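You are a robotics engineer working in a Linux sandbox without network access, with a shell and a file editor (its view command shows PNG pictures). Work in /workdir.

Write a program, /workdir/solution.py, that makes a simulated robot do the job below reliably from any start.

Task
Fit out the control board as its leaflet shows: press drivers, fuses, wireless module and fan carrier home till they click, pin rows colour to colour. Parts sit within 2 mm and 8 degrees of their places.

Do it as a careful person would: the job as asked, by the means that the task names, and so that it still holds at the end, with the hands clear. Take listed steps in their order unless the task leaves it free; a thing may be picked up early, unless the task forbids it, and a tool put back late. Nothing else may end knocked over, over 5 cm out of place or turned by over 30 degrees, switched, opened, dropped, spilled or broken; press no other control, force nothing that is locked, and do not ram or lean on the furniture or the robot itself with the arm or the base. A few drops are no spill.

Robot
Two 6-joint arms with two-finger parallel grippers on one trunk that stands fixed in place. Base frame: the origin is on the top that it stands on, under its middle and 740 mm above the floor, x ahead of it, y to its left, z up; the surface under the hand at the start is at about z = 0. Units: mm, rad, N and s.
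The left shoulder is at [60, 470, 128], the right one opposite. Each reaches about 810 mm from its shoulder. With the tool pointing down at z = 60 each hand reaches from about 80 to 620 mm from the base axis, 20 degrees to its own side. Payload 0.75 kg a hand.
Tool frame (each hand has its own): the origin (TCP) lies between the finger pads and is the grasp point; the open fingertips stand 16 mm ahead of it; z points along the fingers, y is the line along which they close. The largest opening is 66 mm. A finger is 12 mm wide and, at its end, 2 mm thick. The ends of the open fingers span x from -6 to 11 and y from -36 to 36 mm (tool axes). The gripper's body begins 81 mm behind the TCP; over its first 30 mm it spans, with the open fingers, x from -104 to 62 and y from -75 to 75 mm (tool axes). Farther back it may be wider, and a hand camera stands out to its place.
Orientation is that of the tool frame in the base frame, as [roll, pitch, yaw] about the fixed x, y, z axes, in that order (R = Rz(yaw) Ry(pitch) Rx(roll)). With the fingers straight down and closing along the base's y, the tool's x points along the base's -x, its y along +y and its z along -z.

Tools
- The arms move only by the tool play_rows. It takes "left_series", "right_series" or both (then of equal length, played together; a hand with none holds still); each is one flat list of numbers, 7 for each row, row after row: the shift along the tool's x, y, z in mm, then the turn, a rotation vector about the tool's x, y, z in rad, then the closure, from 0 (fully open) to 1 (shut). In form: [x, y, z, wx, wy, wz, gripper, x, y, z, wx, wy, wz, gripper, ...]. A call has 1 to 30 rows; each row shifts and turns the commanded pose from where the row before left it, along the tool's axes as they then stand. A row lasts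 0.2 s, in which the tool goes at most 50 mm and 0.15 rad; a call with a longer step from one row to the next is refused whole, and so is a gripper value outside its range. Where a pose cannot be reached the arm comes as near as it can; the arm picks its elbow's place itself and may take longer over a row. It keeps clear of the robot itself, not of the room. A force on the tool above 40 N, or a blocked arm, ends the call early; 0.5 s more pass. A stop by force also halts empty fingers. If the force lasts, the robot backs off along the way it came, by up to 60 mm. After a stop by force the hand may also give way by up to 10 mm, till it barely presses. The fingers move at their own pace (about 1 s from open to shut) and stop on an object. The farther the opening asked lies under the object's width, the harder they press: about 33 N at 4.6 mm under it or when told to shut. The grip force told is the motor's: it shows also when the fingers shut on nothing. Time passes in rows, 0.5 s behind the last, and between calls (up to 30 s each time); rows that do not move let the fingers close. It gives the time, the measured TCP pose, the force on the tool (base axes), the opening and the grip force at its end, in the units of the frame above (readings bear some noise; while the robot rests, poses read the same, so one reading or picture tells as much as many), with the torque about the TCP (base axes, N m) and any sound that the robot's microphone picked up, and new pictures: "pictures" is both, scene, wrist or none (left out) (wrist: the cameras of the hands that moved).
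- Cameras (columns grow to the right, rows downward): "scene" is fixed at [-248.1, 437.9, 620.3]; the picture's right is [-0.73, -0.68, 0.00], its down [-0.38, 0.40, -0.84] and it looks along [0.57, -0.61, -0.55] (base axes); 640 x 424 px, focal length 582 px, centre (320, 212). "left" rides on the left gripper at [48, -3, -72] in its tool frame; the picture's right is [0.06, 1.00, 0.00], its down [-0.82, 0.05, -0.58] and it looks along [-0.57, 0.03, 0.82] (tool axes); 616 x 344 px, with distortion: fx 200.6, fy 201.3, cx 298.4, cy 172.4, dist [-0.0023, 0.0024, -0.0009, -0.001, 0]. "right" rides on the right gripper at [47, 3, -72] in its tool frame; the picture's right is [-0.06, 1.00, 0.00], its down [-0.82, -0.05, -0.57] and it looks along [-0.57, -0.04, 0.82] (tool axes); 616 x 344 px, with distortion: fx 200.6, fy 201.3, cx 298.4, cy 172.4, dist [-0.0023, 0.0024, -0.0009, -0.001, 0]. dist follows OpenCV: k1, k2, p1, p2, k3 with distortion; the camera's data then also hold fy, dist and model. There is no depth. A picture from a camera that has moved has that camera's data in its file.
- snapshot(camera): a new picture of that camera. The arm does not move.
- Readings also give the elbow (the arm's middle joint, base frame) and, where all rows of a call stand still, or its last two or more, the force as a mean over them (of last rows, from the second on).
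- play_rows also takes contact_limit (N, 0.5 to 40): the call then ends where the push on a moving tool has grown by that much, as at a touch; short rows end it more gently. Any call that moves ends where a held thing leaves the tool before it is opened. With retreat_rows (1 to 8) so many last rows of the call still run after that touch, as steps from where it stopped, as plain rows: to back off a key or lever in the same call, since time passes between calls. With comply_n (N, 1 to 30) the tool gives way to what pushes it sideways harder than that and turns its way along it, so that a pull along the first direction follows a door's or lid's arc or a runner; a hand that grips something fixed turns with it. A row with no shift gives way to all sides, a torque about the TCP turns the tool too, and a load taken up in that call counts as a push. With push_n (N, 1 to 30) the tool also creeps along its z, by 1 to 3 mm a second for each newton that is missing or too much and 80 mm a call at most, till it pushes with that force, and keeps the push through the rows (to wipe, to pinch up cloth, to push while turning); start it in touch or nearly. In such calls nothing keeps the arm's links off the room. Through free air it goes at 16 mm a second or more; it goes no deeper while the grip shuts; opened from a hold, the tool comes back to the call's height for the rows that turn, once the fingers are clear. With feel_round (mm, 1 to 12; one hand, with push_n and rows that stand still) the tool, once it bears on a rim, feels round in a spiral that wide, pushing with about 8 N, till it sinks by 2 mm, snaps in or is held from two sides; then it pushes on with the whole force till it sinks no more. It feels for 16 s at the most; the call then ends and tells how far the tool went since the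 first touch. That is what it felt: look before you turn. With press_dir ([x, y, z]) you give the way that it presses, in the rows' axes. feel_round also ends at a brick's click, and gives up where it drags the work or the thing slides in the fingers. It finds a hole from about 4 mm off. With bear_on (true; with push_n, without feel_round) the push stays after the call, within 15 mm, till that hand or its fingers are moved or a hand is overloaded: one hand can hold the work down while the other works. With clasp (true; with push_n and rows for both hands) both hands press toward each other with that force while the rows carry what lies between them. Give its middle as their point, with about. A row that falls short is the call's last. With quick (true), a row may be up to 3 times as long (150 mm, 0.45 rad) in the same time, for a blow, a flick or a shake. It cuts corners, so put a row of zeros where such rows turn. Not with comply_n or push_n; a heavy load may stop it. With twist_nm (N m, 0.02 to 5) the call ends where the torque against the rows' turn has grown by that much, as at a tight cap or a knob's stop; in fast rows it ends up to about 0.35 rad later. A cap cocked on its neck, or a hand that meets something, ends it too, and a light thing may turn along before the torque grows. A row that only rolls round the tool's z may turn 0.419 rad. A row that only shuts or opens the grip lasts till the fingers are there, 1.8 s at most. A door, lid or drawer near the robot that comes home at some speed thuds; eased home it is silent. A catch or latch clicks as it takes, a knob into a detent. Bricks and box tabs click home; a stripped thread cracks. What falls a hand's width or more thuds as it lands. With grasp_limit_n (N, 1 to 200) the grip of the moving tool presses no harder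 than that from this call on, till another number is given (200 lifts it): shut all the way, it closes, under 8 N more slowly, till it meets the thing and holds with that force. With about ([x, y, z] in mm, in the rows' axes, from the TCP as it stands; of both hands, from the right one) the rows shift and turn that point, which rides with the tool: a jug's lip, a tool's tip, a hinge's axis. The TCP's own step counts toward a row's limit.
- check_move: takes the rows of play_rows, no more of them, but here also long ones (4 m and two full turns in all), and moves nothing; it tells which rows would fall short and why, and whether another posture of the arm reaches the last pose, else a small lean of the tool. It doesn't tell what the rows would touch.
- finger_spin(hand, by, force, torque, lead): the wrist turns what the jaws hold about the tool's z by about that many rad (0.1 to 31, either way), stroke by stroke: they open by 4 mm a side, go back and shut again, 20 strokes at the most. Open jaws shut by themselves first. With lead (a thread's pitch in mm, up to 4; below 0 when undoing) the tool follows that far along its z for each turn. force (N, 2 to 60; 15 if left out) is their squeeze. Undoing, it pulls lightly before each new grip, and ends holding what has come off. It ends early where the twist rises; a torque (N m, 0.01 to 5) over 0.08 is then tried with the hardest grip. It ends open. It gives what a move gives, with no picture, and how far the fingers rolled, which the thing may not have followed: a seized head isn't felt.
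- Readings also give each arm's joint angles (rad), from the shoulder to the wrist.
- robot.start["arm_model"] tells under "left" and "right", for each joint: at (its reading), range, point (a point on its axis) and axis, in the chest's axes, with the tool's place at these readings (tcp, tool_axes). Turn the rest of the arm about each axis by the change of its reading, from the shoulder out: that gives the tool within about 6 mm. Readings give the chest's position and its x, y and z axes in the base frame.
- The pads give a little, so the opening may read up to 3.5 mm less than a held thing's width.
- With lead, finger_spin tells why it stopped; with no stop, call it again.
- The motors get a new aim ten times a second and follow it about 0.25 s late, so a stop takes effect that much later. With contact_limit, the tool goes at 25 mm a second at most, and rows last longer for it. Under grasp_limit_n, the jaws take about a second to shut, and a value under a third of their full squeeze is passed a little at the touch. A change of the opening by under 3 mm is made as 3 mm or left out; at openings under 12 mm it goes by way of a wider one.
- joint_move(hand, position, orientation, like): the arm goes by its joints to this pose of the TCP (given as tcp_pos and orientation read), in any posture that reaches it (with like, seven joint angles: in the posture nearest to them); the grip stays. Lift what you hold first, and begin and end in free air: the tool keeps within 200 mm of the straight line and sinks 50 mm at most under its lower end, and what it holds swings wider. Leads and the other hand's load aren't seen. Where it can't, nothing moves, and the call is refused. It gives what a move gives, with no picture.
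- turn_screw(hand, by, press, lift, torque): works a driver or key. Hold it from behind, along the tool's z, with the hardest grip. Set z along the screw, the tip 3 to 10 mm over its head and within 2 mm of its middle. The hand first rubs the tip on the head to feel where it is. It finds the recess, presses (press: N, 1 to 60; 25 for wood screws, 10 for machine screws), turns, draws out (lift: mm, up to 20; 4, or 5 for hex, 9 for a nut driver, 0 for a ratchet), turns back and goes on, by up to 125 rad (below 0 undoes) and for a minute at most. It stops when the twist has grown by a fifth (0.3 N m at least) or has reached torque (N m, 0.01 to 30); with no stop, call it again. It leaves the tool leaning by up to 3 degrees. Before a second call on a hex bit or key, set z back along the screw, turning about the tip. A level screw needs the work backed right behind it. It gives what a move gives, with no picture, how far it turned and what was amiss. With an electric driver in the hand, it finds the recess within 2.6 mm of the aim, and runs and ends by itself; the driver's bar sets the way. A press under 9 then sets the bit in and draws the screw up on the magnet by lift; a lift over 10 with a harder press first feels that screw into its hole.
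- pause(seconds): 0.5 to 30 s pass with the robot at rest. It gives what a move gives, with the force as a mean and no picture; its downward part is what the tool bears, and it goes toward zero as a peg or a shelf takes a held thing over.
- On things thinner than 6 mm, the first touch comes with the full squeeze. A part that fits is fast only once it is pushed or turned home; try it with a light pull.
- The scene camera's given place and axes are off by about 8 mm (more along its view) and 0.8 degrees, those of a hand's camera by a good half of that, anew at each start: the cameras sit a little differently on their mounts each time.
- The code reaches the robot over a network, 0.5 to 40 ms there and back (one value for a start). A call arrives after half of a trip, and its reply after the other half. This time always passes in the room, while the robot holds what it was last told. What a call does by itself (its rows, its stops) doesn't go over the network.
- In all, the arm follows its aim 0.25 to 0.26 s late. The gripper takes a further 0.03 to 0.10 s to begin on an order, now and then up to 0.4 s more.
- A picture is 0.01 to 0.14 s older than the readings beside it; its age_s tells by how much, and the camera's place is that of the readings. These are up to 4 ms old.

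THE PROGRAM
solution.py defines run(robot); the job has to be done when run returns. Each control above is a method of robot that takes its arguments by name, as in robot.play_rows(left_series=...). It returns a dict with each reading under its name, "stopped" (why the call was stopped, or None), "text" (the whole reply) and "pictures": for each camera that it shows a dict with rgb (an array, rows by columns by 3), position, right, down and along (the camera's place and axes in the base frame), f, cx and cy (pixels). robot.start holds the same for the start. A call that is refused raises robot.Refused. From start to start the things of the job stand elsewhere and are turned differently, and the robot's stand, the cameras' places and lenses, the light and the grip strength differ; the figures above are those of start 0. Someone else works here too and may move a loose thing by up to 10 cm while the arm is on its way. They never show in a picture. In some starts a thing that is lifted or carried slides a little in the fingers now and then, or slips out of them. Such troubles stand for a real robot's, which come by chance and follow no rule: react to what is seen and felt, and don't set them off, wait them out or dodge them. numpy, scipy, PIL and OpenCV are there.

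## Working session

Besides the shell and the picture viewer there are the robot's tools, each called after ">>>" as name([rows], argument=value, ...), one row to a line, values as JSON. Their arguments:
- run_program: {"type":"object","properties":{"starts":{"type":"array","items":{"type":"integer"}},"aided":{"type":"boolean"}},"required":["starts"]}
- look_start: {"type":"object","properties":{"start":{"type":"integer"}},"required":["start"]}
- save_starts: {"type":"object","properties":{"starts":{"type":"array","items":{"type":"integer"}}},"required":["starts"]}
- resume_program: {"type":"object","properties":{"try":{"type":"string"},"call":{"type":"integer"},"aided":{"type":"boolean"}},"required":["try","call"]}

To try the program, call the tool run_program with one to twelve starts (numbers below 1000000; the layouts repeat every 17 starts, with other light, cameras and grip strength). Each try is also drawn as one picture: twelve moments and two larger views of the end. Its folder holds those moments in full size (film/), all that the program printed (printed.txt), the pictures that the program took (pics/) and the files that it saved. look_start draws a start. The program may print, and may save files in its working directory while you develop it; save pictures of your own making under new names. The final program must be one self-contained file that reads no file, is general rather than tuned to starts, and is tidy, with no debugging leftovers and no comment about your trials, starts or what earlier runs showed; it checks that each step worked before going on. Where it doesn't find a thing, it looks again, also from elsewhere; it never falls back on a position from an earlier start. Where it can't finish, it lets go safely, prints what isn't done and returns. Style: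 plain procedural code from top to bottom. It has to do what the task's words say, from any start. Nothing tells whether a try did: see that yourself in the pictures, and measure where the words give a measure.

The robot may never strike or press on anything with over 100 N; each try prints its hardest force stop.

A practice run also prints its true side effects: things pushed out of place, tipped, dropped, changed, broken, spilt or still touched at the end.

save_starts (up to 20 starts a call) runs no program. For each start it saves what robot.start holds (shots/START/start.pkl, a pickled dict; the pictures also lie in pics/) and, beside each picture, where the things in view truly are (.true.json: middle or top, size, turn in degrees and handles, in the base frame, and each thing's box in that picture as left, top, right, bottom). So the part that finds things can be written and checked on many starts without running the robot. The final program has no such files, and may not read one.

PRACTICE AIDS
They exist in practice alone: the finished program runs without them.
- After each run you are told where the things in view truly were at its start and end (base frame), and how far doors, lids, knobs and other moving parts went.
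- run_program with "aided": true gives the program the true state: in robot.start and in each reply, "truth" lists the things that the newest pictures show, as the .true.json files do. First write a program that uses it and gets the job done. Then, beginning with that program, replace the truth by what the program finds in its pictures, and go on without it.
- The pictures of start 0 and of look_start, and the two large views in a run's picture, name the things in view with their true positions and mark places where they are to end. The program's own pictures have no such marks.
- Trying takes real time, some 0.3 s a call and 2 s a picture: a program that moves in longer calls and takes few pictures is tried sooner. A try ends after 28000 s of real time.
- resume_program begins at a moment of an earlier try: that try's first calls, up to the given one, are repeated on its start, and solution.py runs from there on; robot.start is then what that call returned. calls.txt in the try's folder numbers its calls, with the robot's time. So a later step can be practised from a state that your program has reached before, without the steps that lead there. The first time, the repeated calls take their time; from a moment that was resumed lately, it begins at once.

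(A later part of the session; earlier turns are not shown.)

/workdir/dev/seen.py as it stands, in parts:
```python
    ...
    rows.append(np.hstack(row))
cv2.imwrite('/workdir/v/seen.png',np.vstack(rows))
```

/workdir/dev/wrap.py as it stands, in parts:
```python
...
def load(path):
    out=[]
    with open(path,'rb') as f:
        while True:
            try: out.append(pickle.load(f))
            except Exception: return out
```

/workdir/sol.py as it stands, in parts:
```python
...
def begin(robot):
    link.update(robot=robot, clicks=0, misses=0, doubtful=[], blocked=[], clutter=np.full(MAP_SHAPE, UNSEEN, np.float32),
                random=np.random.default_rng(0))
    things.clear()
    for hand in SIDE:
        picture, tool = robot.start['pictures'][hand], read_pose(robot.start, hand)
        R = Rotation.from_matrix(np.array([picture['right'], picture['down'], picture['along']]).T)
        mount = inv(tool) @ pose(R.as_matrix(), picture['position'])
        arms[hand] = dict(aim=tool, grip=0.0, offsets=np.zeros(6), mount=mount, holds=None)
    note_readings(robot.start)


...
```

```bash
cd /workdir; cat > dev/seen2.py <<'P'
# seen2.py dir:x:y ... : the picture after each driver's release
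import sys,glob,json,numpy as np,cv2
tiles=[]
for spec in sys.argv[1:]:
    r,x,y=spec.split(':'); x,y=float(x),float(y); P=[]
    for f in sorted(glob.glob(f'/workdir/runs/{r}/pics/*_right.json')):
        c=json.load(open(f)); a,dn,p=(np.array(c[k]) for k in('along','down','position')); z=0.82*a-0.57*dn
        P.append((f,p-47*(-0.57*a-0.82*dn)+72*z,z))
    rel=[b for a,b in zip(P,P[1:]) if a[1][2]<70 and b[1][2]>a[1][2]+6 and np.linalg.norm((a[1]-b[1])[:2])<22 and abs(a[1][0]-x)<24 and abs(a[1][1]-y)<75 and int(b[0].split('/')[-1][:3])-int(a[0].split('/')[-1][:3])>3]
    print(r,[(e[0].split('/')[-1][:3],int(e[1][1]-y)) for e in rel])
    for k in range(4):
        if k<len(rel):
            im=cv2.imread(rel[k][0].replace('.json','.png'))[82:162,262:342]
            im=(255*(cv2.resize(im,(190,190),interpolation=cv2.INTER_CUBIC)/255.)**0.75).astype(np.uint8)
            cv2.putText(im,r[-4:]+' '+'XYZE'[k],(2,184),0,0.5,(0,255,255),1)
        else: im=np.zeros((190,190,3),np.uint8)
        tiles.append(im)
while len(tiles)%8: tiles.append(np.zeros_like(tiles[0]))
cv2.imwrite('/workdir/v/seen.png',np.vstack([np.hstack(tiles[i:i+8]) for i in range(0,len(tiles),8)]))
P
python dev/seen2.py 055_start3457:349:-126 055_start3458:349:-126 055_start3459:349:-126 055_start3460:349:-126 055_start3461:349:-126 055_start3462:349:-126 056_start3463:349:-176 056_start3464:349:-126 056_start3465:299:-226 056_start3466:349:-126 056_start3467:299:-176 056_start3468:299:-176
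```

```text
055_start3457 [('070', 49), ('104', 15), ('142', -18), ('188', -50)]
055_start3458 [('072', 53), ('124', 18), ('182', -14), ('213', -49)]
055_start3459 [('072', 59), ('116', 27), ('160', -8), ('198', -41)]
055_start3460 [('069', 46), ('111', 11), ('152', -21), ('184', -54)]
055_start3461 [('080', 53), ('137', 18), ('191', -14), ('225', -48)]
055_start3462 [('075', 51), ('110', 16), ('172', -16), ('200', -50)]
056_start3463 [('068', 44), ('106', 12), ('179', -20), ('216', -52)]
056_start3464 [('073', 46), ('131', 13), ('177', -20), ('211', -53)]
056_start3465 [('115', 56), ('157', 23), ('211', -13), ('239', -49)]
056_start3466 [('092', 45), ('150', 12), ('204', -21), ('247', -54)]
056_start3467 [('073', 50), ('128', 16), ('179', -18), ('212', -51)]
056_start3468 [('067', 47), ('108', 15), ('146', -21), ('199', -52)]
```

View /workdir/v/seen.png

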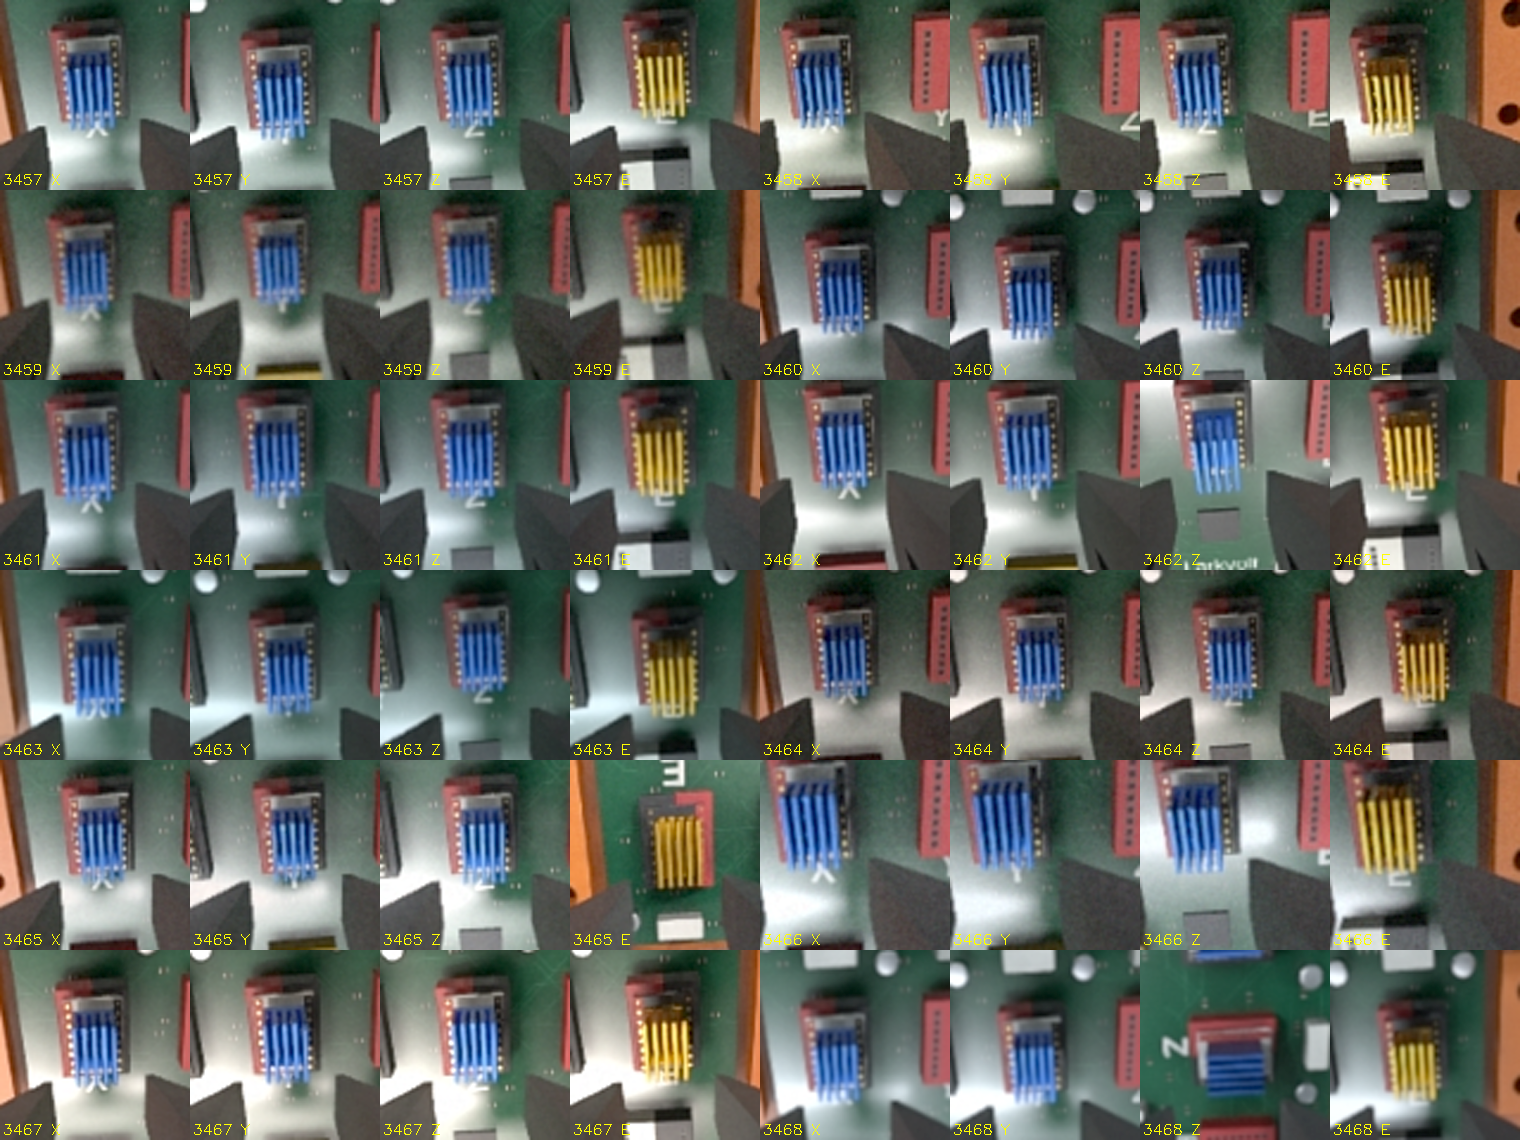

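```bash
cd /workdir && md5sum solution.py final.py && python3 -m py_compile solution.py && echo compiles && wc -l solution.py && grep -n "^import\|^from" solution.py && echo "--- suspicious:" && grep -n -i "debug\|open(\|imwrite\|imread\|pickle\|truth\|np.load\|np.save" solution.py; echo done
```

```text
eb472bb72f8fb17de2aecf3ac1598255  solution.py
eb472bb72f8fb17de2aecf3ac1598255  final.py
compiles
2058 solution.py
7:import itertools
9:import cv2
10:import numpy as np
11:from scipy.optimize import least_squares
12:from scipy.spatial.transform import Rotation
--- suspicious:
done
```

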